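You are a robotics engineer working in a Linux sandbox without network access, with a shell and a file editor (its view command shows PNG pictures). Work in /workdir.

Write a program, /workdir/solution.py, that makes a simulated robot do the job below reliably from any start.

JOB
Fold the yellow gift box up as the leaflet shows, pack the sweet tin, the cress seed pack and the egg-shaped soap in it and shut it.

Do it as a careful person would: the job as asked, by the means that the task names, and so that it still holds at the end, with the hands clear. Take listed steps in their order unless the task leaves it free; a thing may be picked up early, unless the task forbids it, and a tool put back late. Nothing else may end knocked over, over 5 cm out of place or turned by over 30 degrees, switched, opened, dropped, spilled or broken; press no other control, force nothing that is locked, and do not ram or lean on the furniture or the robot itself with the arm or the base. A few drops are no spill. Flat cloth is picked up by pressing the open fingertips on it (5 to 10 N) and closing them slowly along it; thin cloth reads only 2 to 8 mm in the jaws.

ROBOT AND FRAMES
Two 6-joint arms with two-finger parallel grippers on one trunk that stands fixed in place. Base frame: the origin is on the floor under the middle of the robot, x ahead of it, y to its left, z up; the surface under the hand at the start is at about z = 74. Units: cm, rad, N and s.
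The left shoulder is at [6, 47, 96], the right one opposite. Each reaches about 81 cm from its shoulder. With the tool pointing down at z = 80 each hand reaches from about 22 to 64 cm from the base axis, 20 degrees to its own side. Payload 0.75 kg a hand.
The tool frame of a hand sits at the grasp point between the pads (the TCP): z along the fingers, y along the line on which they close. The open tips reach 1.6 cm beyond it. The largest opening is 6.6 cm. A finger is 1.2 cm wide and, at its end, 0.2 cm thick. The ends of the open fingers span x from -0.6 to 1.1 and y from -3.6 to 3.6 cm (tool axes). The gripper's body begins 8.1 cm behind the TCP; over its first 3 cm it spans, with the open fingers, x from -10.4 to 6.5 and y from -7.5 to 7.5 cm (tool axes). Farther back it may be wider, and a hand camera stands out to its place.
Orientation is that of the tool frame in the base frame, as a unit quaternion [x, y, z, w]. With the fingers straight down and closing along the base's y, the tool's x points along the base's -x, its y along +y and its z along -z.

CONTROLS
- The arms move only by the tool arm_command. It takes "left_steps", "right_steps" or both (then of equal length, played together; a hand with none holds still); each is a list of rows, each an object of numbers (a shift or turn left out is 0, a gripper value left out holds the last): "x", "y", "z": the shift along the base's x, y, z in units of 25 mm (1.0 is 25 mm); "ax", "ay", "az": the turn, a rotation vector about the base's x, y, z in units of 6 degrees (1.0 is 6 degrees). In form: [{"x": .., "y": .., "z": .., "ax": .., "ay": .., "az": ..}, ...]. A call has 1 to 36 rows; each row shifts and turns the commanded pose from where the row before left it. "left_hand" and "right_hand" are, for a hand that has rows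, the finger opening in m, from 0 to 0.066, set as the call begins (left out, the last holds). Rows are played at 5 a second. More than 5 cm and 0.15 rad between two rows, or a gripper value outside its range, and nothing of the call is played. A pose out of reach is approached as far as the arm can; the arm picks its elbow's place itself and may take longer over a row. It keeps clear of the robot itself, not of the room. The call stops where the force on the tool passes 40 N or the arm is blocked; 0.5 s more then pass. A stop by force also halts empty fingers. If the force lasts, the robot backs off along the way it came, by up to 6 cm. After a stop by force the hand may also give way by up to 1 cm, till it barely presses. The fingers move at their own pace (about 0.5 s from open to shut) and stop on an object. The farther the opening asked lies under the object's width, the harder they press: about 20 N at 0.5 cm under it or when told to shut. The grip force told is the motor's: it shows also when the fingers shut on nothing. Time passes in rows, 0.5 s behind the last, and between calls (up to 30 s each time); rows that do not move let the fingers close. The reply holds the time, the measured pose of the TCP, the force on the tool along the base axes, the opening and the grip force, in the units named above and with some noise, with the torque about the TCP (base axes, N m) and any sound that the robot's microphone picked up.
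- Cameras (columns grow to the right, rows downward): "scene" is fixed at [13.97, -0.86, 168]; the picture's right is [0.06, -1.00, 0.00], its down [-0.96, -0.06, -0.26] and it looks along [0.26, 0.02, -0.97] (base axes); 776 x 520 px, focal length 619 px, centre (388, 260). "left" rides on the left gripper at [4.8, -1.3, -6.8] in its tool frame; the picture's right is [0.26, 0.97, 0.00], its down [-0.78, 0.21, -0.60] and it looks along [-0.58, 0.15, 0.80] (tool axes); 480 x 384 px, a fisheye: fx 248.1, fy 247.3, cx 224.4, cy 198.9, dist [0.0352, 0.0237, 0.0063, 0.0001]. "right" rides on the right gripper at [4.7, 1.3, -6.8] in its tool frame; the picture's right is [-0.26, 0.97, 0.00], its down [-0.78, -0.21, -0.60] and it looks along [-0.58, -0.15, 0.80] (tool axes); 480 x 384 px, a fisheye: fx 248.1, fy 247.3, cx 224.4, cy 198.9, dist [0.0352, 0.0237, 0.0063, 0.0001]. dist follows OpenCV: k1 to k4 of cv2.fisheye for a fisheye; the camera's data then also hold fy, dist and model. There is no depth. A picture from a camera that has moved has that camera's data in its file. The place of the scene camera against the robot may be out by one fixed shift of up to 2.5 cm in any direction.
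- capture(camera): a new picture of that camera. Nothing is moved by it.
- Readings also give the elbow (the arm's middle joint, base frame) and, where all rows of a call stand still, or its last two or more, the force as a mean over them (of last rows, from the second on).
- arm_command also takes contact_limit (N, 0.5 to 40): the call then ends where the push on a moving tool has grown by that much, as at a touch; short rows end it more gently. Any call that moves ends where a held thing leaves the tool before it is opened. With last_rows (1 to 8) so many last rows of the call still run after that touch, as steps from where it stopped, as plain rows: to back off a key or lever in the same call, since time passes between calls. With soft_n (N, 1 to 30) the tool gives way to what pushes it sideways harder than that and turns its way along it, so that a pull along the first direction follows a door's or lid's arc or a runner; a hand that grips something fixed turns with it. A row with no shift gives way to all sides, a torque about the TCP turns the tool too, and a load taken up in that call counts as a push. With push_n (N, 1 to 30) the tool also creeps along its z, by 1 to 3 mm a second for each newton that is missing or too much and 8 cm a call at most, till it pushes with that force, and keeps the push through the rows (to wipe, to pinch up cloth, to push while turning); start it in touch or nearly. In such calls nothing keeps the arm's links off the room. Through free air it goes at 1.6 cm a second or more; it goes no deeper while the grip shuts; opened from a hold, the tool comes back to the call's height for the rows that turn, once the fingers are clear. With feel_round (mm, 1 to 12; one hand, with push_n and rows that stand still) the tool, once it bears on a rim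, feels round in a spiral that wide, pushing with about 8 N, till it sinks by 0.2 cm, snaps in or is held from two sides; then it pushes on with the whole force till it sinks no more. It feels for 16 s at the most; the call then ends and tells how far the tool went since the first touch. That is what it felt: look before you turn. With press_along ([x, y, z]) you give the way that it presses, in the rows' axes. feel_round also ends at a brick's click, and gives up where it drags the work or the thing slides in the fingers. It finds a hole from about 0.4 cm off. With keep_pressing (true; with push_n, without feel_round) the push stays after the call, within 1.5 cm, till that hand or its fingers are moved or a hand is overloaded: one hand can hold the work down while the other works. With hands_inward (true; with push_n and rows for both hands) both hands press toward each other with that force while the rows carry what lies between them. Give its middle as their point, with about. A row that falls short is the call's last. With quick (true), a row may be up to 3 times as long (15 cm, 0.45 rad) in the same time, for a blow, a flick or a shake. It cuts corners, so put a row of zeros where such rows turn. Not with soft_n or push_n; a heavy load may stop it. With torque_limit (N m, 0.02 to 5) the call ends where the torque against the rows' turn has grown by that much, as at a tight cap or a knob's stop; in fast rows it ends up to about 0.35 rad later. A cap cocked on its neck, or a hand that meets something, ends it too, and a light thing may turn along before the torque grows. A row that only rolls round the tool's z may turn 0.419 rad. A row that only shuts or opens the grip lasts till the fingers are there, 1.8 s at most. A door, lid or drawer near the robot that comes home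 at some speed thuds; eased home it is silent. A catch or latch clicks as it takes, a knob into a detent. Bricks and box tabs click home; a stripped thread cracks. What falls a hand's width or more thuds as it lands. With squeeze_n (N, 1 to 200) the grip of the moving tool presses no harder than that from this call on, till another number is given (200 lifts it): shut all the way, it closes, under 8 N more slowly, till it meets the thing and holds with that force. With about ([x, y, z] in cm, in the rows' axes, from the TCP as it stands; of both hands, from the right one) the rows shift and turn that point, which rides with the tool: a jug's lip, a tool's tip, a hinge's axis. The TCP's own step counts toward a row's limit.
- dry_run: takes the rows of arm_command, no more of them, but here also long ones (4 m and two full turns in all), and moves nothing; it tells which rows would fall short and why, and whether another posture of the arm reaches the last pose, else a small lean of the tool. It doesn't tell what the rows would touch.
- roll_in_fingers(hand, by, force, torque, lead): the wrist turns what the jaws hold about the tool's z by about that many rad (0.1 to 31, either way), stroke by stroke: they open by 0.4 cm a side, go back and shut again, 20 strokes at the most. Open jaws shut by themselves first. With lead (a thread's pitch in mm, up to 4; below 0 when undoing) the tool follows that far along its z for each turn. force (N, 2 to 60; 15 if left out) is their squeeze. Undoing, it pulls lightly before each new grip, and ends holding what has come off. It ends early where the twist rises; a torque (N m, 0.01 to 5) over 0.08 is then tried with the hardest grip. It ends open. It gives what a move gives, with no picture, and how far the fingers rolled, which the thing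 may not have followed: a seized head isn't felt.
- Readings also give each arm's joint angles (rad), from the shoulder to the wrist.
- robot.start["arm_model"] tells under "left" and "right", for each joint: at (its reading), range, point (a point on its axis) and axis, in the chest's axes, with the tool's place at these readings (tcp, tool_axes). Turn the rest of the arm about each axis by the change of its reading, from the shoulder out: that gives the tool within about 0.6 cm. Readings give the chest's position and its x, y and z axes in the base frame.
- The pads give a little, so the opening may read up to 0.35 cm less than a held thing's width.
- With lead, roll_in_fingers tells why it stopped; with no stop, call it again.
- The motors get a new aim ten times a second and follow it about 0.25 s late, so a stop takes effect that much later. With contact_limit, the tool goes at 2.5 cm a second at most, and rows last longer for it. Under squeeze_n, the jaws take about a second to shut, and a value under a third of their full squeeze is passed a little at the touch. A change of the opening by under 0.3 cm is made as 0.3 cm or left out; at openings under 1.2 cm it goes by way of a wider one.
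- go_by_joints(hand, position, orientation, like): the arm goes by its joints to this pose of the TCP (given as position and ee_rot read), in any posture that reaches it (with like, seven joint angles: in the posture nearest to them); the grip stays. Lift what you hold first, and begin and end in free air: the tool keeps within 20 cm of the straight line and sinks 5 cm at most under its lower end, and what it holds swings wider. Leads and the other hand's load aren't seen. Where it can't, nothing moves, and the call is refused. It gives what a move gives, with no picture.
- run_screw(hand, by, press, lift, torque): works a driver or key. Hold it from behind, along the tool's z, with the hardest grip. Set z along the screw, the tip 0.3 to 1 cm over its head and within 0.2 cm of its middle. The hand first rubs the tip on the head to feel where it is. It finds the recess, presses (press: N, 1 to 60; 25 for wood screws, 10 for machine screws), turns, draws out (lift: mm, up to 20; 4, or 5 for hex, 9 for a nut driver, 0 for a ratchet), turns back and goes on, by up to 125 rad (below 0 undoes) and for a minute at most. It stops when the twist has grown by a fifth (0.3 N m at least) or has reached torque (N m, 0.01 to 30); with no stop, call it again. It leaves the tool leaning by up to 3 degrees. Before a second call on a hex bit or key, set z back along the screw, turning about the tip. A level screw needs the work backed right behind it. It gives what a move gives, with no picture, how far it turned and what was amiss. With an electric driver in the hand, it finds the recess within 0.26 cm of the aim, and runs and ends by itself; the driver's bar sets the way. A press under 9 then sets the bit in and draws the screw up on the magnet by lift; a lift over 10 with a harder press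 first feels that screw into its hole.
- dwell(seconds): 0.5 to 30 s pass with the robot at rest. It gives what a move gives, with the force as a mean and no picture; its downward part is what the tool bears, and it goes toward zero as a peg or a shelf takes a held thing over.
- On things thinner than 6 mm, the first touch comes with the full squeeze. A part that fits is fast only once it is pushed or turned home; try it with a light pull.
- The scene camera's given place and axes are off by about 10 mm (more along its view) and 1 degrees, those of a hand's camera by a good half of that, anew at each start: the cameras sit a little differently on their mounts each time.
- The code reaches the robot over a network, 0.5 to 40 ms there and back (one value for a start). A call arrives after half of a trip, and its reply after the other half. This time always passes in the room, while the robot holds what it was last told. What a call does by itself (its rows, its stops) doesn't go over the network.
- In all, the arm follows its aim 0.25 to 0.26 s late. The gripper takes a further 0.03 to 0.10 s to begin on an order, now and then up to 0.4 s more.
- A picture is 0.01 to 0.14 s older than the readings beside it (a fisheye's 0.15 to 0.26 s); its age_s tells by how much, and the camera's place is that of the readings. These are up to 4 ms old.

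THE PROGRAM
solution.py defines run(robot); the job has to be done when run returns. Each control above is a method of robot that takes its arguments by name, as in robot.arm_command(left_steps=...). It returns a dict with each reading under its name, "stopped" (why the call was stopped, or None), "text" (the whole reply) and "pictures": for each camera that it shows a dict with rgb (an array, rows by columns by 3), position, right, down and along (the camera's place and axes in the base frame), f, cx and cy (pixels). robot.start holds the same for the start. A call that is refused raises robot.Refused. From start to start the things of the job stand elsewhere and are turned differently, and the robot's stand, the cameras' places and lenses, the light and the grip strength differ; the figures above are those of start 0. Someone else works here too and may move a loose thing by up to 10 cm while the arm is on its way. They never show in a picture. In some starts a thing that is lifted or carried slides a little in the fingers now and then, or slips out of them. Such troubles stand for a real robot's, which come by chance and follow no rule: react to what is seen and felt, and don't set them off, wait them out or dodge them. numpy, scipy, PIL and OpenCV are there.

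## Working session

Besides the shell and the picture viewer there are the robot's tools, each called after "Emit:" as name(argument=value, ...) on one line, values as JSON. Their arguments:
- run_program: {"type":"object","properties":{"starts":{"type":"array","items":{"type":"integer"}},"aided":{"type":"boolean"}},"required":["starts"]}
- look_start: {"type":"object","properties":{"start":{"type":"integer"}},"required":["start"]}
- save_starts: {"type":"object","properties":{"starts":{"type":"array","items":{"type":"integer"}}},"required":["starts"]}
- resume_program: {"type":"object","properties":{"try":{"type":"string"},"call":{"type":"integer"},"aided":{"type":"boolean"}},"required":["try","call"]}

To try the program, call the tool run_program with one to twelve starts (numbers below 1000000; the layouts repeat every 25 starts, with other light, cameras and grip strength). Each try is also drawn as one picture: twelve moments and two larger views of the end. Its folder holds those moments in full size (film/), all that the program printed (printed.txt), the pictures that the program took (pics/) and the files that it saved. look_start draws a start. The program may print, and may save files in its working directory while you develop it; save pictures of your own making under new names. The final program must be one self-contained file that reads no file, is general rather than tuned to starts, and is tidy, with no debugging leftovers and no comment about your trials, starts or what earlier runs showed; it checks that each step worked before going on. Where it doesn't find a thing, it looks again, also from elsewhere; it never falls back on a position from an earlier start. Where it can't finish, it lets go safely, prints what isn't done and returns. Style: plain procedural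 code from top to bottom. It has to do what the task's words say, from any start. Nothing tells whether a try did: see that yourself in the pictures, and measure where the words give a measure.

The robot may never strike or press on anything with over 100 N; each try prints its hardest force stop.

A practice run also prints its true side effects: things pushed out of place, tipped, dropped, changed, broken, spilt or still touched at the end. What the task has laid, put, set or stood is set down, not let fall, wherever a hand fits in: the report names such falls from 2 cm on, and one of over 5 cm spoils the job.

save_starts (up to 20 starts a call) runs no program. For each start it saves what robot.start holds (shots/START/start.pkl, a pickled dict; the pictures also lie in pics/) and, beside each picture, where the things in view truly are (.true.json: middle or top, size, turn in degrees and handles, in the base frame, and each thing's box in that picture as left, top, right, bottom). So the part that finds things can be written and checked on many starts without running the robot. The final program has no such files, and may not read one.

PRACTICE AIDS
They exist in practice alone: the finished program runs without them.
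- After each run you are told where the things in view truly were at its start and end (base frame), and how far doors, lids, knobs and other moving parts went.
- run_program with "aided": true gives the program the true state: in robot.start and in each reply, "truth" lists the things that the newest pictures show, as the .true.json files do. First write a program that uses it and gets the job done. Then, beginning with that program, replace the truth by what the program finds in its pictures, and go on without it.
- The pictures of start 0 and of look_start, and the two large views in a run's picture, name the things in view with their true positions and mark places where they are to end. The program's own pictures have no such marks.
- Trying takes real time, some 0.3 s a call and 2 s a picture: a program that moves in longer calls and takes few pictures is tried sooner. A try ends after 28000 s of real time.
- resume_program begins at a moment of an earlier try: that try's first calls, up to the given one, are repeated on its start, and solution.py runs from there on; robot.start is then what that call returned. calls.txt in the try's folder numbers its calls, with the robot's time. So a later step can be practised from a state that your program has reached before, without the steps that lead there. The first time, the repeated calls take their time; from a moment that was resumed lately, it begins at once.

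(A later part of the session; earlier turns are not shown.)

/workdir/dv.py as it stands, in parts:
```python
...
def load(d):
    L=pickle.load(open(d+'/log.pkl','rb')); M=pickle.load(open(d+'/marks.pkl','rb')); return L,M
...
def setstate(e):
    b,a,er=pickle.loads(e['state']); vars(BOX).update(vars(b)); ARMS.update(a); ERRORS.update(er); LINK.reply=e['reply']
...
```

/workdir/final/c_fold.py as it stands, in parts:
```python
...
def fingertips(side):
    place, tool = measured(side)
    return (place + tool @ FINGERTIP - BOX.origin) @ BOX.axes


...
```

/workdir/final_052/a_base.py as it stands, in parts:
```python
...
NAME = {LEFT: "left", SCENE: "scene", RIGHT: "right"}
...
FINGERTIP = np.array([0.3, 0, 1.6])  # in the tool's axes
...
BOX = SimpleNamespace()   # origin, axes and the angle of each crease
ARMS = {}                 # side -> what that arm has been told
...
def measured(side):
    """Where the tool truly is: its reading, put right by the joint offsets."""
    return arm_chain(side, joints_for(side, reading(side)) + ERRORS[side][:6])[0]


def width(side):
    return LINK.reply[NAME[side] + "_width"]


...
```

View /workdir/runs/054_start1/film.png

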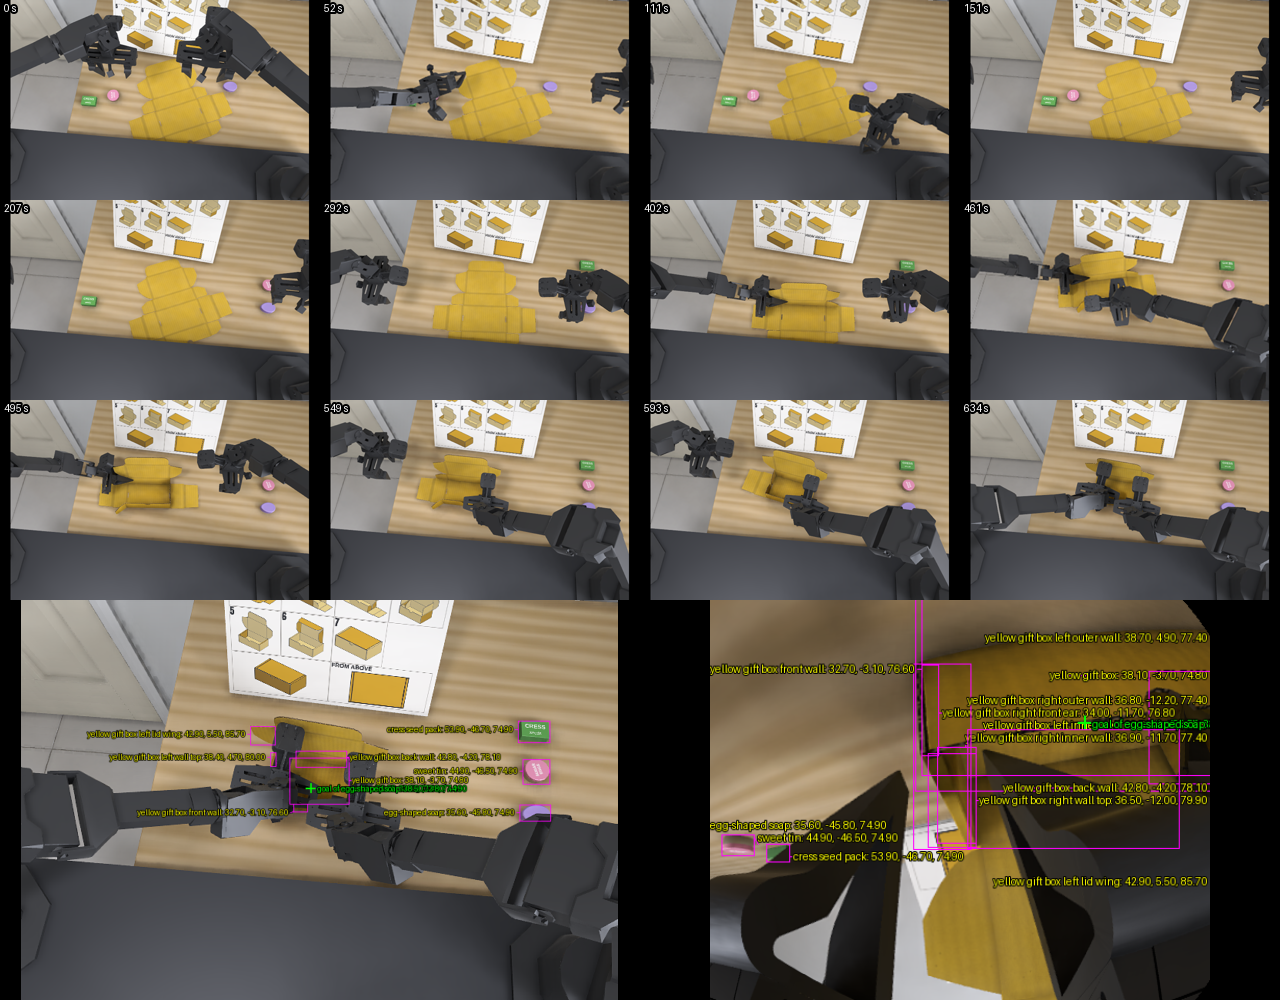

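```bash
cd /workdir && cat > t33.py <<'E'
from dv import *
for d in sorted(sum((glob.glob('runs/0'+a) for a in sys.argv[2:]),[])):
    L,M=load(d); S={-1:[],1:[]}
    for e in L:
        if e['call']!='arm_command': continue
        setstate(e)
        for s in(-1,1):
            p,t=ARMS[s].aim; f=(p+t@FINGERTIP-BOX.origin)@BOX.axes
            if np.linalg.norm(f-[s*8.2,-.3,1.7])<.05 and width(s)<2.5:
                z=BOX.axes.T@t[:,2]; zm=BOX.axes.T@measured(s)[1][:,2]; g=fingertips(s); h=fingertips(-s)
                S[s].append((np.degrees(np.arctan2(-s*z[0],-z[2])),np.degrees(np.arctan2(-s*zm[0],-zm[2])),width(s),s*g[0],g[1],g[2],-s*h[0],h[2],e['reply'][NAME[s]+'_wrist_force'][2],'click' in e['reply']['text']))
    for s in(1,-1):
        if sys.argv[1]=='v':
            if s<0: print(d); print(np.array(S[s])[:24])
        elif S[s]: print(d[5:],NAME[s][0],len(S[s]),'w',' '.join(f"{r[2]:.2f}"+'*'*r[-1] for r in S[s][:13]),f"| w0 {S[s][0][5]:.1f} wend {S[s][-1][5]:.1f} tilt {S[s][min(8,len(S[s])-1)][1]:.0f}")
E
python t33.py s '54_*' '52_start1?'; python t33.py v 54_start29
```

```text
052_start10 r 9 w 0.53 0.62 1.01 0.62 0.53 0.58 0.65* 0.77 0.94 | w0 2.3 wend 2.3 tilt -14
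052_start10 l 9 w 0.55 0.67 0.96 0.65 0.55 0.58* 0.67 0.74 0.89 | w0 2.3 wend 2.3 tilt -13
052_start12 r 9 w 0.53 0.62 1.01 0.62 0.53 0.55 0.65 0.77* 0.94 | w0 2.3 wend 2.2 tilt -14
052_start12 l 9 w 1.13 0.72 1.03 0.72 0.55* 0.55 0.62 0.72 0.91 | w0 2.4 wend 2.4 tilt -14
052_start14 r 9 w 0.53 0.65 1.03 0.65 0.53 0.53 0.65 0.72* 0.91 | w0 2.3 wend 2.3 tilt -13
052_start14 l 9 w 0.53 0.65 0.99 0.65 0.53 0.53 0.65 0.72* 0.87 | w0 2.4 wend 2.4 tilt -13
052_start16 r 9 w 1.35 0.66 0.99 0.66 0.54 0.57* 0.66 0.78 0.93 | w0 2.3 wend 2.2 tilt -14
052_start16 l 9 w 0.54 0.63 0.96 0.63 0.54 0.57 0.63 0.75 0.90* | w0 2.4 wend 2.4 tilt -13
052_start19 r 9 w 0.86 0.69 1.06 0.82 0.53 0.56 0.66 0.76* 0.92 | w0 2.3 wend 2.2 tilt -14
052_start19 l 9 w 1.29 0.69 0.99 0.69 0.56 0.56* 0.66 0.76 0.92 | w0 2.4 wend 2.3 tilt -14
054_start1 r 9 w 0.58 0.63 0.99 0.63 0.53 0.56* 0.65 0.77 0.87 | w0 2.1 wend 2.5 tilt -14
054_start1 l 9 w 0.58 0.65 0.97 0.65 0.53 0.56 0.65 0.73 0.88* | w0 2.5 wend 2.5 tilt -14
054_start2 r 9 w 0.57 0.67 1.01 0.64 0.53 0.55 0.62 0.74* 0.90 | w0 2.4 wend 2.3 tilt -13
054_start2 l 9 w 0.57 0.64 0.99 0.64 0.53 0.55 0.64 0.76* 0.92 | w0 2.2 wend 2.3 tilt -14
054_start25 r 9 w 0.53 0.65 1.03 0.63 0.53 0.55 0.63 0.73* 0.84 | w0 2.2 wend 2.4 tilt -14
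054_start25 l 9 w 1.30 0.71 1.03 0.69 0.55* 0.57 0.63 0.71 0.88 | w0 2.4 wend 2.3 tilt -14
054_start28 r 9 w 0.55 0.65 1.00 0.63 0.53 0.55 0.65* 0.75 0.76 | w0 2.2 wend 2.7 tilt -13
054_start28 l 9 w 0.54 0.65 0.97 0.63 0.53 0.57 0.65 0.76* 0.93 | w0 2.5 wend 2.4 tilt -14
054_start29 r 12 w 0.55 0.66 0.97 0.65 0.55 0.55 0.61 0.65 0.73 0.81* 0.82 0.70 | w0 2.4 wend 3.3 tilt -13
054_start29 l 36 w 0.53 0.65 1.03 0.65 0.53 0.55 0.63 0.72 0.79 0.82 0.90 0.82 0.53 | w0 2.0 wend 2.6 tilt -13
054_start31 r 9 w 1.25 0.64 0.98 0.64 0.53 0.56 0.64 0.76* 0.90 | w0 2.5 wend 2.4 tilt -13
054_start31 l 9 w 0.59 0.67 0.97 0.67 0.56 0.57* 0.64 0.74 0.90 | w0 2.5 wend 2.5 tilt -13
054_start32 r 9 w 0.58 0.70 1.04 0.70 0.56 0.56 0.60 0.64 0.76* | w0 2.6 wend 3.0 tilt -13
054_start32 l 9 w 1.20 0.70 0.98 0.68 0.56 0.56 0.60* 0.68 0.76 | w0 2.8 wend 3.2 tilt -13
054_start33 r 9 w 1.33 0.83 1.04 0.71 0.56 0.58 0.65* 0.75 0.92 | w0 2.4 wend 2.3 tilt -13
054_start33 l 9 w 0.54 0.65 1.00 0.65 0.54 0.56 0.65 0.75* 0.92 | w0 2.4 wend 2.3 tilt -13
054_start34 r 9 w 1.40 0.68 1.00 0.72 0.56 0.58 0.66* 0.78 0.94 | w0 2.5 wend 2.3 tilt -14
054_start34 l 9 w 0.56 0.68 1.04 0.68 0.54 0.56 0.62 0.72* 0.88 | w0 2.2 wend 2.2 tilt -13
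054_start36 r 9 w 1.06 0.70 1.02 0.64* 0.54 0.58 0.67 0.80 0.90 | w0 2.4 wend 2.4 tilt -14
054_start36 l 9 w 0.54 0.64 0.99 0.64 0.54 0.58 0.64 0.77* 0.90 | w0 2.4 wend 2.4 tilt -14
runs/054_start29
[[ -0.     0.71   0.53   7.95   0.02   2.03   8.78   3.42  -2.8    0.  ]
 [  7.     7.43   0.65   7.96  -0.09   2.06   8.73   3.42  -2.5    0.  ]
 [ 14.    14.57   1.03   7.84  -0.14   2.09   8.67   3.42   0.6    0.  ]
 [  7.     7.46   0.65   8.11  -0.25   2.04   8.61   3.41   8.     0.  ]
 [ -0.     0.     0.53   8.15  -0.2    2.01   8.61   3.4    7.9    0.  ]
 [ -4.    -3.92   0.55   8.15  -0.22   2.     8.61   3.4    5.8    0.  ]
 [ -8.    -7.54   0.63   8.15  -0.1    2.04   8.62   3.4    5.8    0.  ]
 [-11.   -10.51   0.72   8.14   0.02   2.23   8.66   3.38   7.4    0.  ]
 [-14.   -13.19   0.79   8.05   0.19   2.66   8.8    3.38  13.     0.  ]
 [-17.   -15.69   0.82   7.93   0.3    3.23   8.97   3.39  17.8    0.  ]
 [-20.   -18.62   0.9    7.82   0.38   3.73   9.12   3.4   21.1    0.  ]
 [-14.   -13.37   0.82   7.97   0.28   2.61   8.89   3.43   3.     0.  ]
 [ -0.     0.33   0.53   8.02  -0.03   2.06   8.78   3.42  -3.1    0.  ]
 [  7.     7.43   0.65   7.96  -0.04   2.07   8.76   3.42  -2.4    0.  ]
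 [ 14.    14.38   1.     7.86  -0.09   2.12   8.73   3.42  -1.4    0.  ]
 [  7.     7.39   0.65   8.07  -0.17   2.02   8.64   3.37   7.2    0.  ]
 [ -0.     0.3    0.53   8.12  -0.18   1.99   8.64   3.37   7.1    0.  ]
 [ -4.    -3.72   0.55   8.14  -0.15   1.95   8.64   3.37   5.3    0.  ]
 [ -8.    -7.54   0.61   8.12  -0.08   2.06   8.65   3.37   6.4    0.  ]
 [-11.   -10.5    0.7    8.09   0.04   2.25   8.7    3.36   7.9    0.  ]
 [-14.   -12.98   0.76   8.04   0.18   2.68   8.82   3.35  11.7    0.  ]
 [-17.   -15.54   0.82   7.92   0.31   3.18   8.99   3.35  16.1    0.  ]
 [-20.   -18.27   0.9    7.82   0.39   3.6    9.11   3.36  20.7    0.  ]
 [-14.   -13.27   0.84   7.99   0.26   2.62   8.86   3.42   2.8    0.  ]]
```

```bash
cd /workdir && ls && wc -l final/*.py && cat final/c_fold.py
```

```text
dv.py
ed.py
final
final_052
fit.pkl
geo.py
kin.py
log.pkl
mk.py
mk2.py
mock.py
mock2.py
mos.py
o.sh
pic.py
pics
runs
shots
solution.py
src
start0
t1.py
t10.py
t11.py
t12.py
t13.py
t14.py
t15.py
t16.py
t17.py
t18.py
t19.py
t2.py
t20.py
t21.py
t22.py
t23.py
t24.py
t25.py
t26.py
t27.py
t28.py
t29.py
t3.py
t30.py
t31.py
t32.py
t33.py
t4.py
t5.py
t6.py
t7.py
t8.py
t9.py
tips.py
tt.py
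view.py
  278 final/a_base.py
  357 final/b_vision.py
  422 final/c_fold.py
  248 final/d_pack.py
   33 final/dev.py
    7 final/x1.py
   41 final/x2.py
   26 final/x3.py
   60 final/z_run.py
 1472 total
# ---------------------------------------------------------------- poses at the box

CARD_WIDTHS = {1: (0.03, 0.24), 2: (0.24, 0.7), 3: (0.3, 1.1)}  # layers -> what the jaws read


def tip(place, tool, across=0):
    """The pose that puts the fingertips' middle, or the point this far across from it, at a place of the box frame."""
    return BOX.origin + BOX.axes @ (place - tool @ (FINGERTIP + across * Y)), BOX.axes @ tool


def finger(tool, opening, toward):
    """How far across the fingertip that lies toward this direction is."""
    return opening / 2 * np.sign(tool[:, 1] @ toward)


def fingertips(side):
    place, tool = measured(side)
    return (place + tool @ FINGERTIP - BOX.origin) @ BOX.axes


def lag(side):
    return np.linalg.norm(measured(side)[0] - ARMS[side].aim[0])


def lean(side, tilt, back=0, camera=-Y):
    """A tool that leans out to this side and back toward the robot, its camera on the given side."""
    return frame(np.array([-side * sind(tilt) * cosd(back), sind(back), -cosd(tilt) * cosd(back)]), camera)


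def from_side(side, tilt):
    """Jaws closing along v, the camera underneath."""
    return lean(side, tilt, camera=side * X)


def from_side_over(side, tilt):
    """Jaws closing along v, the camera on top."""
    return lean(side, tilt, camera=-side * X)


def stand_by(side):
    """Wait beside the box, with the hand's camera on it."""
    place = np.array([max(BOX.origin[0], 30), -side * max(25 - side * BOX.origin[1], 24), TABLE + 16.5])
    travel(side, *[(place, turn(Z, -90) @ from_side(side, 8))] * 3, grip=OPEN)


def pinch(side, layers=1):
    """Shut the jaws; tells whether they hold that much card."""
    move(side, *[ARMS[side].aim] * 3, grip=0, squeeze_n=200)
    least, most = CARD_WIDTHS[layers]
    return least < width(side) < most


def unload(side):
    if ARMS[side].load.any():
        move(side, load=0)


def let_go(side, opening, distance=7):
    unload(side)
    pose = ARMS[side].aim
    move(side, pose, pose, backed(pose, distance), grip=opening)


def take_along(side, origin, axes):
    """The pose in which this hand has brought the box to a new place."""
    change = axes @ BOX.axes.T
    place, tool = ARMS[side].aim
    goal = origin + change @ (place - BOX.origin), change @ tool
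    BOX.origin, BOX.axes = origin, axes
    return goal


def bear_down(side, force):
    """Lower the hand until the box that it holds stands on the table, and keep it pressed there."""
    arm = ARMS[side]
    for _ in range(6):
        before = measured(side)[0][2]
        move(side, shifted(arm.aim, -0.25 * Z), load=-force * Z)
        arm.aim = shifted(arm.aim, (measured(side)[0] - arm.aim[0]) * Z)
        if before - arm.aim[0][2] < 0.15:
            return


def slide_box(holder, x, y, yaw):
    """Slide the held box to where the other hand works best, and hold it down there."""
    move(holder, take_along(holder, np.array([x, y, TABLE]), turn(Z, yaw)), step=1, load=0)
    bear_down(holder, 5)
    stand_by(-holder)
    locate(-holder)


def rock_box(holder, angle, edge):
    """Tip the held box about the line u = holder * edge, so that its other side rises."""
    pivot, change = BOX.origin + holder * edge * BOX.axes[:, 0], turn(BOX.axes[:, 1], holder * angle)
    move(holder, take_along(holder, pivot + change @ (BOX.origin - pivot), change @ BOX.axes), step=0.6, load=0)


def panel_grip(name, folds, place, slant):
    """A pinch from the right at this place of a panel, slanted within the panel's plane."""
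    origin, axes = panel_frames(folds)[name]
    along = np.array([-cosd(slant), -sind(slant), 0])
    return tip(origin + axes @ [*place, 0], axes @ frame(along, np.cross(Z, along)))


# ---------------------------------------------------------------- folding

def press(side, pose, opening, force):
    travel(side, shifted(pose, 6 * Z), shifted(pose, 0.8 * Z), grip=opening)
    move(side, pose, step=0.4)
    move(side, load=-force * Z)


def lift_off(side):
    unload(side)
    move(side, shifted(ARMS[side].aim, 3 * Z))
    stand_by(side)


def drag_blank(origin, yaw):
    """Slide the flat blank with a fingertip on each back ear that is in reach; it takes two to turn it."""
    def on_ear(side, shift, spin):
        place = BOX.origin + shift + turn(Z, spin) @ BOX.axes @ [side * 10, 7.2, 0.35]
        away = (place - shoulder(side)) * [1, 1, 0]
        tilt = np.interp(np.linalg.norm(away), [46, 64], [3, 30])
        tool = frame(sind(tilt) * unit(away) - cosd(tilt) * Z, -X)
        return place - tool @ FINGERTIP, tool

    hands = [side for side in (LEFT, RIGHT) if feasible(side, on_ear(side, 0, 0))]
    require(hands, "the blank is out of reach")
    for side in hands:
        press(side, on_ear(side, 0, 0), 0, 6)
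    shift, spin = origin - BOX.origin, yaw - heading(BOX.axes[:, 0])
    if len(hands) == 1:
        shift, spin = 0.7 * shift, 0
    shares = np.linspace(0, 1, int(min(6 + np.linalg.norm(shift) + abs(spin) / 4, 36)))
    paths = {side: [on_ear(side, share * shift, share * spin) for share in shares] for side in hands}
    send(paths, {side: 3 * unit(path[-1][0] - path[0][0]) - 6 * Z for side, path in paths.items()})
    BOX.origin, BOX.axes = BOX.origin + shift, turn(Z, spin) @ BOX.axes
    for side in hands:
        lift_off(side)


def hold_blank():
    """Draw the blank to the middle, square to the robot, and hold it down with the left hand."""
    goal = np.array([28.5, -6, TABLE])
    stand_by(LEFT)
    stand_by(RIGHT)
    for _ in range(8):
        locate(LEFT, RIGHT)
        if np.linalg.norm(BOX.origin - goal) > 3 or abs(heading(BOX.axes[:, 0]) + 90) > 6:
            drag_blank(goal, -90)
            continue
        press(LEFT, tip((-4, 7.2, 0.4), from_side(LEFT, 38)), OPEN, 13)
        locate(RIGHT)
        if np.linalg.norm(fingertips(LEFT)[:2] - [-4, 7.2]) < 1:
            return
        lift_off(LEFT)
    require(False, "the blank won't slide into place")


def pry_back_ear(tilt):
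    """Press a fingertip against the right back ear's edge and bend the ear up off the table."""
    def at(u, w, opening):
        return tip((u, 7.2, w), tool, finger(tool, opening, X))

    tool = lean(RIGHT, tilt)
    for push in (11, 9, 13):
        travel(RIGHT, at(13.8, 2, OPEN), at(13.42, 0.8, OPEN), grip=OPEN, load=0)
        move(RIGHT, at(13.42, -0.15, OPEN), step=0.4)
        move(RIGHT, at(13.42, -0.15, OPEN), at(12.85, -0.05, 5), grip=5, load=-push * BOX.axes[:, 0])
        move(RIGHT, at(12.8, 0.7, 5), step=0.4)
        if lag(RIGHT) < 0.8:  # the edge still bears the push, so it has risen with the finger
            break
    for u, w in ((12.75, 0.9), (12.7, 1.1), (12.6, 1.3)):
        move(RIGHT, *[at(u, w, 5)] * 3)
    move(RIGHT, at(12.3, 2.1, 5), at(11.4, 3.2, 5), step=0.4)
    move(RIGHT, at(13.5, 3.2, 5), at(14, 4, 5), at(14, 7, 5), step=1.2, load=0)


def back_ear_grip(wall):
    ear = np.interp(wall, [0, 40, 75, 93], [52, 50, 18, -5])
    return panel_grip("right back ear", {"back": wall, "right back ear": ear}, (10, 7.2), 35)


def grip_back_ear():
    def under(u, w):
        tool = BOX.axes.T @ back_ear_grip(0)[1]
        return tip((u, 7.2, w), tool, finger(tool, 3, -Z))

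    for _ in range(8):
        hold_blank()
        for tilt in (4, 7, 3, 10):
            pry_back_ear(tilt)
            BOX.folds["right back ear"] = 15
            stand_by(RIGHT)
            locate(RIGHT)
            travel(RIGHT, under(14, 5), under(14, 1.2), grip=3)
            move(RIGHT, under(13.8, 0.6), under(12, 0.6), step=0.5)
            if lag(RIGHT) < 0.7:
                move(RIGHT, under(10.7, 0.6), step=0.5)
                move(RIGHT, back_ear_grip(0), grip=0)
                if pinch(RIGHT):
                    return
            let_go(RIGHT, 3, 6)
        lift_off(LEFT)
    require(False, "the back ear won't lift off the table")


def raise_back_wall():
    """The right hand turns the wall up by its ear; the left takes it over and holds the box by it."""
    def wall_grip():
        return tip((-6.6, 5.11, 3.3), from_side(LEFT, 62))

    grip_back_ear()
    unload(LEFT)
    travel(LEFT, tip((-4, 7.2, 3), from_side(LEFT, 38)), tip((-11, 6, 7), from_side(LEFT, 38)),
           backed(wall_grip(), 10), grip=5)
    move(RIGHT, *map(back_ear_grip, np.linspace(0, 93, 16)), step=1)
    bear_down(RIGHT, 2)
    move(LEFT, backed(wall_grip(), 8), wall_grip(), step=1.5)
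    require(pinch(LEFT), "the left hand missed the back wall")
    let_go(RIGHT, 3)
    BOX.folds.update({"back": 90, "lid": 0, "right back ear": 3})
    stand_by(RIGHT)
    locate(RIGHT)


def lift_front_wall():
    """Tip the box to get round the right front ear, and turn the wall up by it."""
    def ear_grip(wall, ear=None):
        ear = np.interp(wall, [0, 40, 70, 95], [38, 30, 5, -8]) if ear is None else ear
        return panel_grip("right front ear", {"front": wall, "right front ear": ear}, (10, -7.6), -23)

    for rock in (10, 12, 14):
        slide_box(LEFT, 39, 1, -78)
        rock_box(LEFT, rock, 15)
        travel(RIGHT, shifted(ear_grip(0), BOX.axes @ [7, 0, 4]), shifted(ear_grip(0), BOX.axes @ [4, 0, -0.3]), grip=OPEN)
        move(RIGHT, ear_grip(0), step=1)
        caught = pinch(RIGHT)
        if caught:
            move(RIGHT, *map(ear_grip, np.linspace(0, 100, 17)), step=1)
            move(RIGHT, ear_grip(100, 0), ear_grip(90, 0), ear_grip(80, 0))
            BOX.folds["front"] = 50
        let_go(RIGHT, 5, 6)
        rock_box(LEFT, -rock, 15)
        bear_down(LEFT, 5)
        stand_by(RIGHT)
        locate(RIGHT)
        if caught:
            return
    require(False, "the front ear can't be gripped")


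def crease_front_wall():
    """Push the wall far over, so that it springs back to upright."""
    def pushing(angle):
        v, w = (-5.1 * cosd(angle), 5.1 * sind(angle) - 0.9) if angle < 90 else (-4.2 * cosd(angle), 4.2 * sind(angle))
        lead = np.interp(angle, [40, 90, 125, 150], [-0.6, 0.6, 0.9, 0])
        return tip((2.3, v - 5.11 + lead, w + 0.15), lean(RIGHT, 12, 14, camera=X))

    travel(RIGHT, shifted(pushing(35), 5 * Z), pushing(30), grip=0)
    move(RIGHT, *map(pushing, np.linspace(30, 147, 24)), step=1.5)
    for force in range(6, 31, 3):
        move(RIGHT, *[pushing(152)] * 3, load=-force * Z)
        _, v, w = fingertips(RIGHT)
        angle = heading([-5.11 - v, w - 0.25])
        if angle > 156:
            break
    require(152 < angle < 172, "the front wall didn't fold over")
    wait(4)
    unload(RIGHT)
    move(RIGHT, *map(pushing, np.linspace(140, 50, 8)), shifted(pushing(50), 4 * Z))
    BOX.folds.update({"front": 88, "left front ear": -15, "right front ear": -15})
    stand_by(RIGHT)


def crease_flap(side, hinge, outward, inward, tool, start, radius, give=0, squeeze_at=0.0, opening=0):
    """Sweep a flap round its hinge, which yields by `give`, then squeeze it against the panel it hangs on.

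    Tells whether the jaws felt the folded flap.
    """
    pushing = finger(tool, 6, inward)

    def sweeping(angle):
        ahead = radius * sind(angle) - 0.3 * cosd(angle) + np.interp(angle, [0, 30, 110], [0, give, 0])
        return tip(hinge + (radius * cosd(angle) + 0.3 * sind(angle)) * outward + ahead * inward, tool, pushing)

    travel(side, backed(sweeping(start), 6), sweeping(start), grip=6)
    move(side, *map(sweeping, np.linspace(start, 125, 16)), step=1)
    move(side, tip(hinge - 1.9 * outward + 0.11 * inward + squeeze_at, tool), step=0.6)
    move(side, *[ARMS[side].aim] * 3, grip=opening)
    caught = width(side) > CARD_WIDTHS[2][0] and LINK.reply[NAME[side] + "_finger_force"] > 0.8
    let_go(side, OPEN)
    return caught


def fold_ear(side, wall):
    name = f"{NAME[side]} {wall} ear"
    for _ in range(3):
        if wall == "back":
            caught = crease_flap(side, (side * 8.34, 5.11, 3.2), side * X, -Y, from_side(side, 64), -8, 3.6)
        else:
            caught = crease_flap(side, (side * 8.34, -5.11, 1.4), side * X, Y, from_side(side, 50), -48, 4.0,
                                 squeeze_at=0.4 * Z)
        if caught:
            BOX.folds[name] = 93
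        stand_by(side)
        locate(side)
        if caught:
            return
    require(False, f"the {name} won't fold in")


def raise_side_wall(side):
    """Tip the box, slip the fingers under the flat side and swing it upright."""
    rock, edge = (7, 15) if side == RIGHT else (9, 8.7)
    tool = lean(side, 49)

    def under(angle, opening):
        place = (side * (7.71 + 10.65 * cosd(angle)), -0.3, 10.65 * sind(angle) - 2.05)
        return tip(place, tool, finger(tool, opening, Z))

    way_in = [tip((side * u, -0.3, w), tool) for u, w in ((23, 7), (21, 1.3), (17.9, 1.3))]
    rock_box(-side, rock, edge)
    travel(side, *way_in[:2], grip=0)
    move(side, way_in[2], step=1)
    rock_box(-side, -rock, edge)
    move(-side, load=-15 * Z)
    move(side, *[under(angle, 0) for angle in (19, 26, 33)])
    move(side, *[under(angle, 5) for angle in (47, 47, 54, 61)], grip=5)
    move(side, *[on_lining(side, angle, 20, lean(side, tilt), 5)
                 for angle, tilt in ((60, 45), (70, 37), (80, 28), (90, 20))], step=1.5)


def on_lining(side, wall, bend, tool, opening, lead=0):
    """The inner fingertip on the lining, with the rim's two creases bent by this much in all."""
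    own = NAME[side] + " "
    rim = min(0.7 * bend, 90)
    origin, axes = panel_frames({own + "wall": wall, own + "rim": rim, own + "lining": bend - rim})[own + "lining"]
    place = origin + axes @ [side * np.interp(bend, [20, 100, 180], [17.15, 18.05, 17.85]), -0.3, -0.1]
    return tip(place - side * lead * X, tool, finger(tool, opening, Z - side * X))


def roll_side_wall(side):
    """Roll the lining down over the ears, and rock it until its tab clicks into the floor."""
    def rock(*tilts):
        for tilt in tilts:
            move(side, *[tip((side * 8.2, -0.3, 1.7), lean(side, tilt, 31))] * 2, grip=0)

    clicks = LINK.clicks
    move(side, *[on_lining(side, 90, bend, lean(side, np.interp(bend, [20, 50], [20, 12]), min(31, 0.8 * (bend - 20))), 5, 0.5)
                 for bend in np.linspace(20, 100, 13)], step=1.5)
    for bend, tilt in ((115, 8), (132, 4), (148, 0), (162, 0)):
        opening = 3.7 * sind(bend) + 0.6
        move(side, on_lining(side, 90, bend, lean(side, tilt, 31), opening), grip=opening, step=1)
    for _ in range(3):
        rock(0, 7, 14, 7, 0, -4, -8, -11, -14)
        if LINK.clicks == clicks:
            rock(-17, -20, -14)
        if LINK.clicks > clicks:
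            break
    require(LINK.clicks > clicks, f"the {NAME[side]} wall's tab didn't click home")
    move(side, grip=3)
    for part in ("wall", "rim", "lining", "front ear", "back ear"):
        BOX.folds[f"{NAME[side]} {part}"] = 90
        BOX.locked.add(f"{NAME[side]} {part}")


def leave_side_wall(side):
    move(side, tip((side * 8.4, -3, 7), lean(side, 0, 31)))
    stand_by(side)


def side_wall_grip(side):
    """A pinch on this wall that leans as far from the lid as the trunk allows, or None."""
    tools = lean(side, 0, 35), lean(side, 0, 26), lean(side, 0, 6, camera=Y)
    grips = (tip((side * 8.3, -2.7, 3.4), tool) for tool in tools)
    return next((grip for grip in grips if feasible(side, grip)), None)


def hold_side_wall(side):
    for _ in range(3):
        locate(side)
        grip = side_wall_grip(side)
        require(grip, "the box is out of reach")
        travel(side, shifted(backed(grip, 7), side * 7 * BOX.axes[:, 0]), backed(grip, 6), grip, grip=3.5)
        if pinch(side, 3):
            return
        let_go(side, 3.5)
        stand_by(side)
    require(False, f"the {NAME[side]} wall can't be gripped")


def fold_right_side():
    locate(RIGHT)
    fold_ear(RIGHT, "back")
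    fold_ear(RIGHT, "front")
    slide_box(LEFT, 38, 0, -85)
    raise_side_wall(RIGHT)
    roll_side_wall(RIGHT)
    leave_side_wall(RIGHT)


def fold_left_side():
    hold_side_wall(RIGHT)
    let_go(LEFT, 5, 10)
    stand_by(LEFT)
    locate(LEFT)
    slide_box(RIGHT, 38, 1, -92)
    fold_ear(LEFT, "back")
    slide_box(RIGHT, 39, -1, -102)
    fold_ear(LEFT, "front")
    slide_box(RIGHT, 38, -3, -95)
    raise_side_wall(LEFT)
    roll_side_wall(LEFT)
    let_go(RIGHT, 3)
    stand_by(RIGHT)
    leave_side_wall(LEFT)
    BOX.folds.update(front=89, back=90)
    BOX.locked.update(("front", "back"))
```

```bash
cd /workdir && cat final/a_base.py && cat final/z_run.py
```

```text
"""Fold the yellow gift box, pack the tin, the cress and the soap in it and shut it.

Units are cm, N and s; joint angles are in rad, all other angles in degrees.
A pose is a pair (position, rotation matrix). The box frame has its origin on
the table under the middle of the box's floor: u to the right, v toward the
lid, w up. A side is -1 (left) or +1 (right), so it is also the sign of u.
"""
import itertools
import re
from types import SimpleNamespace

import cv2
import numpy as np
from scipy.ndimage import map_coordinates
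from scipy.spatial.transform import Rotation

LEFT, SCENE, RIGHT = -1, 0, 1
NAME = {LEFT: "left", SCENE: "scene", RIGHT: "right"}
X, Y, Z = np.eye(3)
DOWN = np.diag([-1.0, 1.0, -1.0])
TABLE = 74.0
OPEN = 6.6
FINGERTIP = np.array([0.3, 0, 1.6])  # in the tool's axes

LINK = SimpleNamespace()  # the robot, its newest reply and the clicks heard
BOX = SimpleNamespace()   # origin, axes and the angle of each crease
ARMS = {}                 # side -> what that arm has been told
ERRORS = {}               # camera -> six joint offsets, then its mount's shift and turn


def require(condition, trouble):
    if not condition:
        raise RuntimeError(trouble)


# ---------------------------------------------------------------- geometry

def sind(angle):
    return np.sin(np.radians(angle))


def cosd(angle):
    return np.cos(np.radians(angle))


def unit(vector):
    return vector / (np.linalg.norm(vector, axis=-1, keepdims=True) + 1e-12)


def turn(axis, angle):
    x, y, z = axis
    cross = np.array([[0, -z, y], [z, 0, -x], [-y, x, 0]])
    return np.eye(3) + sind(angle) * cross + (1 - cosd(angle)) * cross @ cross


def turn_by(vector):
    return turn(unit(vector), np.linalg.norm(vector))


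def turn_between(first, second):
    return np.degrees(Rotation.from_matrix(second @ first.T).as_rotvec())


def heading(vector):
    return np.degrees(np.arctan2(vector[1], vector[0]))


def frame(z, x):
    """Axes with this z, and their x as near to the given one as can be."""
    z = unit(z)
    x = unit(x - z * (x @ z))
    return np.stack([x, np.cross(z, x), z], 1)


def solve(residuals, x, spread, rounds=4):
    """Robust Gauss-Newton fit; each unknown is expected within its spread of zero."""
    for _ in range(rounds):
        r = residuals(x)
        slope = np.stack([residuals(x + d) - r for d in np.diag(spread) * 1e-4], 1) * 1e4
        weighted = slope.T / (1 + r * r)
        x = x - spread * np.linalg.solve(weighted @ slope + np.eye(len(x)), weighted @ r + x / spread)
    return x


# ---------------------------------------------------------------- the arms

UPPER_ARM, FOREARM, HAND = np.array([5.955, 0, 30]), 30.0, 19.974
SAG = np.array([0, 3, 3, 15, 15, 0]) / 1000         # rad per N m of the arm's own weight
GIVE = np.array([12, 3.5, 3.5, 13, 15, 45]) / 1000  # rad per N m of a push
STICK = np.array([4, 11, 7.5, 2.5, 2, 5]) / 1000    # rad by which friction holds a joint back
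HAND_CORNERS = np.array([corner for part in (
    ((-3, 3), (-7.5, 0, 7.5), (-7.5, -10)),         # finger rail
    ((-10.4, -6), (-2.5, 2.5), (-9.5, -14.5)),      # bracket on the back
    ((6.5,), (-3, 3), (-6.6, -10)),                 # hand camera
    ((-3, 3), (-3, 3), (-14, -18, -22)),            # body
) for corner in itertools.product(*part)])


def shoulder(side):
    return np.array([6, -47.0 * side, 96])


def arm_chain(side, joints):
    """The tool's pose, and a point on each joint's axis with that axis."""
    q = np.degrees(joints) * [side, 1, 1, side, 1, side]
    waist = turn(Z, q[0])
    elbow = shoulder(side) + waist @ turn(Y, q[1]) @ UPPER_ARM
    forearm = waist @ turn(Y, q[1] + q[2] - 90) @ turn(X, q[3])
    wrist = elbow + FOREARM * forearm[:, 0]
    tool = forearm @ turn(Y, q[4] + 90) @ turn(Z, q[5])
    points = [shoulder(side), shoulder(side), elbow, wrist, wrist, wrist]
    axes = [side * Z, waist[:, 1], waist[:, 1], side * forearm[:, 0], forearm[:, 1], side * tool[:, 2]]
    return (wrist + HAND * tool[:, 2], tool), np.array(points), np.array(axes)


def stretch(side, pose):
    """The line from the shoulder to the wrist."""
    return pose[0] - HAND * pose[1][:, 2] - shoulder(side)


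def joints_for(side, pose):
    line = stretch(side, pose)
    far, upper, crook = np.linalg.norm(line), np.linalg.norm(UPPER_ARM), np.arctan2(UPPER_ARM[0], UPPER_ARM[2])
    at_shoulder = np.arccos(np.clip((upper**2 + far**2 - FOREARM**2) / (2 * upper * far), -1, 1))
    at_elbow = np.arccos(np.clip((upper**2 + FOREARM**2 - far**2) / (2 * upper * FOREARM), -1, 1))
    lift = np.arccos(line[2] / far) - at_shoulder - crook
    bend = np.pi - at_elbow + crook
    m = (turn(Z, heading(line)) @ turn(Y, np.degrees(lift + bend))).T @ pose[1]
    return np.array([side * np.radians(heading(line)), lift, bend, side * np.arctan2(m[1, 2], m[0, 2]),
                     np.arccos(np.clip(m[2, 2], -1, 1)), side * np.arctan2(m[2, 1], -m[2, 0])])


def feasible(side, pose):
    """Whether the arm takes this pose with ease, clear of the table and the trunk."""
    q = joints_for(side, pose)
    x, _, z = (pose[0] + HAND_CORNERS @ pose[1].T).T
    return (20 < np.linalg.norm(stretch(side, pose)) < 56.5 and q[1] < 1.15 and 0.33 < q[4] < 2.05
            and abs(q[3]) < 2.6 and abs(q[5]) < 2.85 and z.min() > TABLE + 2.5
            and np.maximum(x - 18, z - 83).min() > 2.5)


def reading(side):
    reply = LINK.reply
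    return (np.array(reply[NAME[side] + "_position"], float),
            Rotation.from_quat(reply[NAME[side] + "_ee_rot"]).as_matrix())


def measured(side):
    """Where the tool truly is: its reading, put right by the joint offsets."""
    return arm_chain(side, joints_for(side, reading(side)) + ERRORS[side][:6])[0]


def width(side):
    return LINK.reply[NAME[side] + "_width"]


def command_for(side, joints):
    """The pose to command so that the soft joints come to rest at these readings."""
    arm = ARMS[side]
    (place, tool), points, axes = arm_chain(side, joints)
    root, elbow, wrist, along = points[0], points[2], points[3], tool[:, 2]
    weight = np.zeros(6)
    for mass, centre, borne_by in (
            (0.79, root + 0.69 * (elbow - root), 2), (0.73, elbow + 0.625 * (wrist - elbow), 3),
            (0.115, wrist + 4.7 * along, 5), (0.59, wrist + 11.13 * along - 2.42 * tool[:, 0], 6)):
        weight[:borne_by] -= 0.0981 * mass * np.cross(axes, centre - points)[:borne_by, 2]
    push = np.cross(axes, place + 1.6 * along - points) @ arm.load / 100
    return arm_chain(side, joints - SAG * weight + GIVE * push + STICK * arm.drift)[0]


def resync(side):
    """After a stop the robot's command is its reading."""
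    arm = ARMS[side]
    arm.command, arm.aim, arm.drift, arm.load = reading(side), measured(side), np.zeros(6), np.zeros(3)


def row_to(side, pose, load):
    arm = ARMS[side]
    joints = joints_for(side, pose)
    arm.drift = np.clip(arm.drift + (joints - joints_for(side, arm.aim)) / 0.003, -1, 1)
    arm.load = arm.load + np.clip(load - arm.load, -4, 4)
    place, tool = command_for(side, joints - ERRORS[side][:6])
    shift, spin = place - arm.command[0], turn_between(arm.command[1], tool)
    shift = unit(shift) * min(np.linalg.norm(shift), 4.9)
    spin = unit(spin) * min(np.linalg.norm(spin), 8.5)
    arm.aim, arm.command = pose, (arm.command[0] + shift, turn_by(spin) @ arm.command[1])
    return dict(zip(("x", "y", "z", "ax", "ay", "az"), map(float, (*shift / 2.5, *spin / 6))))


def path_between(side, start, end, step):
    """Poses along a straight line. Wide turns go by the joints instead, without sinking below it."""
    marks = [start, end]
    first, last = joints_for(side, start), joints_for(side, end)
    if np.linalg.norm(turn_between(start[1], end[1])) > 57 or abs(last - first).max() > 2.5:
        heights = np.linspace(start[0][2], end[0][2], 7) - TABLE
        marks[1:1] = [raised(arm_chain(side, joints)[0], height)
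                      for joints, height in zip(np.linspace(first, last, 7), heights)][1:-1]
    path = []
    for (a, tool), (b, next_tool) in zip(marks, marks[1:]):
        spin = turn_between(tool, next_tool)
        count = int(max(np.linalg.norm(b - a) / step, np.linalg.norm(spin) / 6.6)) + 1
        path += [(a + (b - a) * t, turn_by(spin * t) @ tool) for t in np.arange(1, count + 1) / count]
    return path


def send(paths, loads, **options):
    """Play one call. Tells in which row it ended early (0 if it ran through), and what stopped it."""
    for side, path in paths.items():
        options[NAME[side] + "_steps"] = [row_to(side, pose, loads[side]) for pose in path]
    LINK.reply = LINK.robot.arm_command(**options)
    LINK.clicks += LINK.reply["text"].count("click")
    stopped = LINK.reply["stopped"] or ""
    short = re.search(r"(?:stopped in|as the arm can:) rows? (\d+)", LINK.reply["text"])
    if not short and not stopped:
        return 0, stopped
    for side in paths:
        resync(side)
    for side in {LEFT, RIGHT} - set(paths):
        if f"({NAME[side]} hand)" in stopped:  # the hand at rest has given way: put it back
            aim, load = ARMS[side].aim, ARMS[side].load
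            resync(side)
            move(side, aim, load=load)
    return int(short.group(1)) if short else 36, stopped


def move(side, *goals, step=3.0, grip=None, load=None, **options):
    """Take the tool through the goals at step cm a row, ending with the push `load` on what it touches."""
    arm = ARMS[side]
    load = arm.load if load is None else load * np.ones(3)
    path = [pose for start, end in zip((arm.aim, *goals), goals) for pose in path_between(side, start, end, step)]
    path = path or [arm.aim] * 2
    if grip is not None:
        options[NAME[side] + "_hand"] = min(grip, OPEN) / 100
    stops = knocks = 0
    while path:
        path += path[-1:] * (int(np.ceil(abs(load - arm.load).max() / 4)) - len(path))
        row, stopped = send({side: path[:36]}, {side: load}, **options)
        if not row:
            path = path[36:]
            continue
        if "left the tool" in stopped and arm.carrying:
            arm.carrying = False
            return
        stops, knocks = stops + 1, knocks + (stopped != "" and "left the tool" not in stopped)
        require(stops < 6 and knocks < 3, f"the {NAME[side]} hand can't follow its path")
        path = path[row:] or path[-1:] * (stops < 2)
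        path = path and path_between(side, arm.aim, path[0], step) + path[1:]


def travel(side, *goals, **options):
    """A move through free air; where it ends also shows how far the command has crept."""
    move(side, *goals, **options)
    place, tool = ARMS[side].command
    seen = command_for(side, joints_for(side, reading(side)))
    ARMS[side].command = place + (seen[0] - place) / 3, turn_by(turn_between(tool, seen[1]) / 3) @ tool


def wait(seconds):
    LINK.reply = LINK.robot.dwell(seconds=seconds)


def shifted(pose, shift):
    return pose[0] + shift, pose[1]


def backed(pose, distance):
    return shifted(pose, -distance * pose[1][:, 2])


def raised(pose, height):
    """The same pose, but at least this high above the table."""
    return shifted(pose, Z * max(0, TABLE + height - pose[0][2]))


def rest(side):
    travel(side, raised(ARMS[side].aim, 12), (np.array([28, -40.0 * side, 102]), DOWN), grip=OPEN)


def begin(robot):
    LINK.robot, LINK.reply, LINK.clicks = robot, robot.start, 0
    BOX.origin, BOX.axes, BOX.folds, BOX.locked = np.array([35, 0, TABLE]), np.eye(3), {}, set()
    PLACES.clear()
    for camera in NAME:
        ERRORS[camera] = np.zeros(12)
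    for side in (LEFT, RIGHT):
        ARMS[side] = SimpleNamespace(carrying=False)
        resync(side)
        ARMS[side].command = reading(side)[0] + 0.9 * Z, DOWN


def prepare():
    rest(LEFT)
    rest(RIGHT)
    calibrate()


def clear_table():
    for name in THINGS:
        find_thing(name)
    for name in sorted(THINGS, key=lambda name: PLACES[name][1]):
        set_aside(name)


def pack_all():
    pack("sweet tin", 4.1, 2.1, 26, 15)
    pack("cress seed pack", -4.7, 1.8, 26, -15)
    pack("soap", -0.1, -0.7, 13, 0)


def withdraw(side):
    """Set down what the hand carries, let go and move clear."""
    arm = ARMS[side]
    while arm.carrying and arm.aim[0][2] > TABLE + 2.3 and lag(side) < 0.8:
        move(side, shifted(arm.aim, -0.5 * Z))
    arm.carrying = False
    let_go(side, width(side) + 2.5, 8)
    rest(side)


def run(robot):
    steps = [("finding the blank", prepare), ("making room on the table", clear_table),
             ("raising the back wall", raise_back_wall), ("raising the front wall", lift_front_wall),
             ("creasing the front wall", crease_front_wall), ("folding the right side", fold_right_side),
             ("folding the left side", fold_left_side), ("packing the three things", pack_all),
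             ("folding the lid's flaps", fold_lid_flaps), ("shutting the lid", shut_lid)]
    begin(robot)
    try:
        while steps:
            steps[0][1]()
            steps.pop(0)
    except (RuntimeError, robot.Refused) as trouble:
        print(f"Stopped: {trouble}. Not done: {', '.join(task for task, _ in steps)}.")
    for side in (LEFT, RIGHT):
        try:
            withdraw(side)
        except (RuntimeError, robot.Refused) as trouble:
            print(f"The {NAME[side]} hand isn't back at rest: {trouble}.")
```

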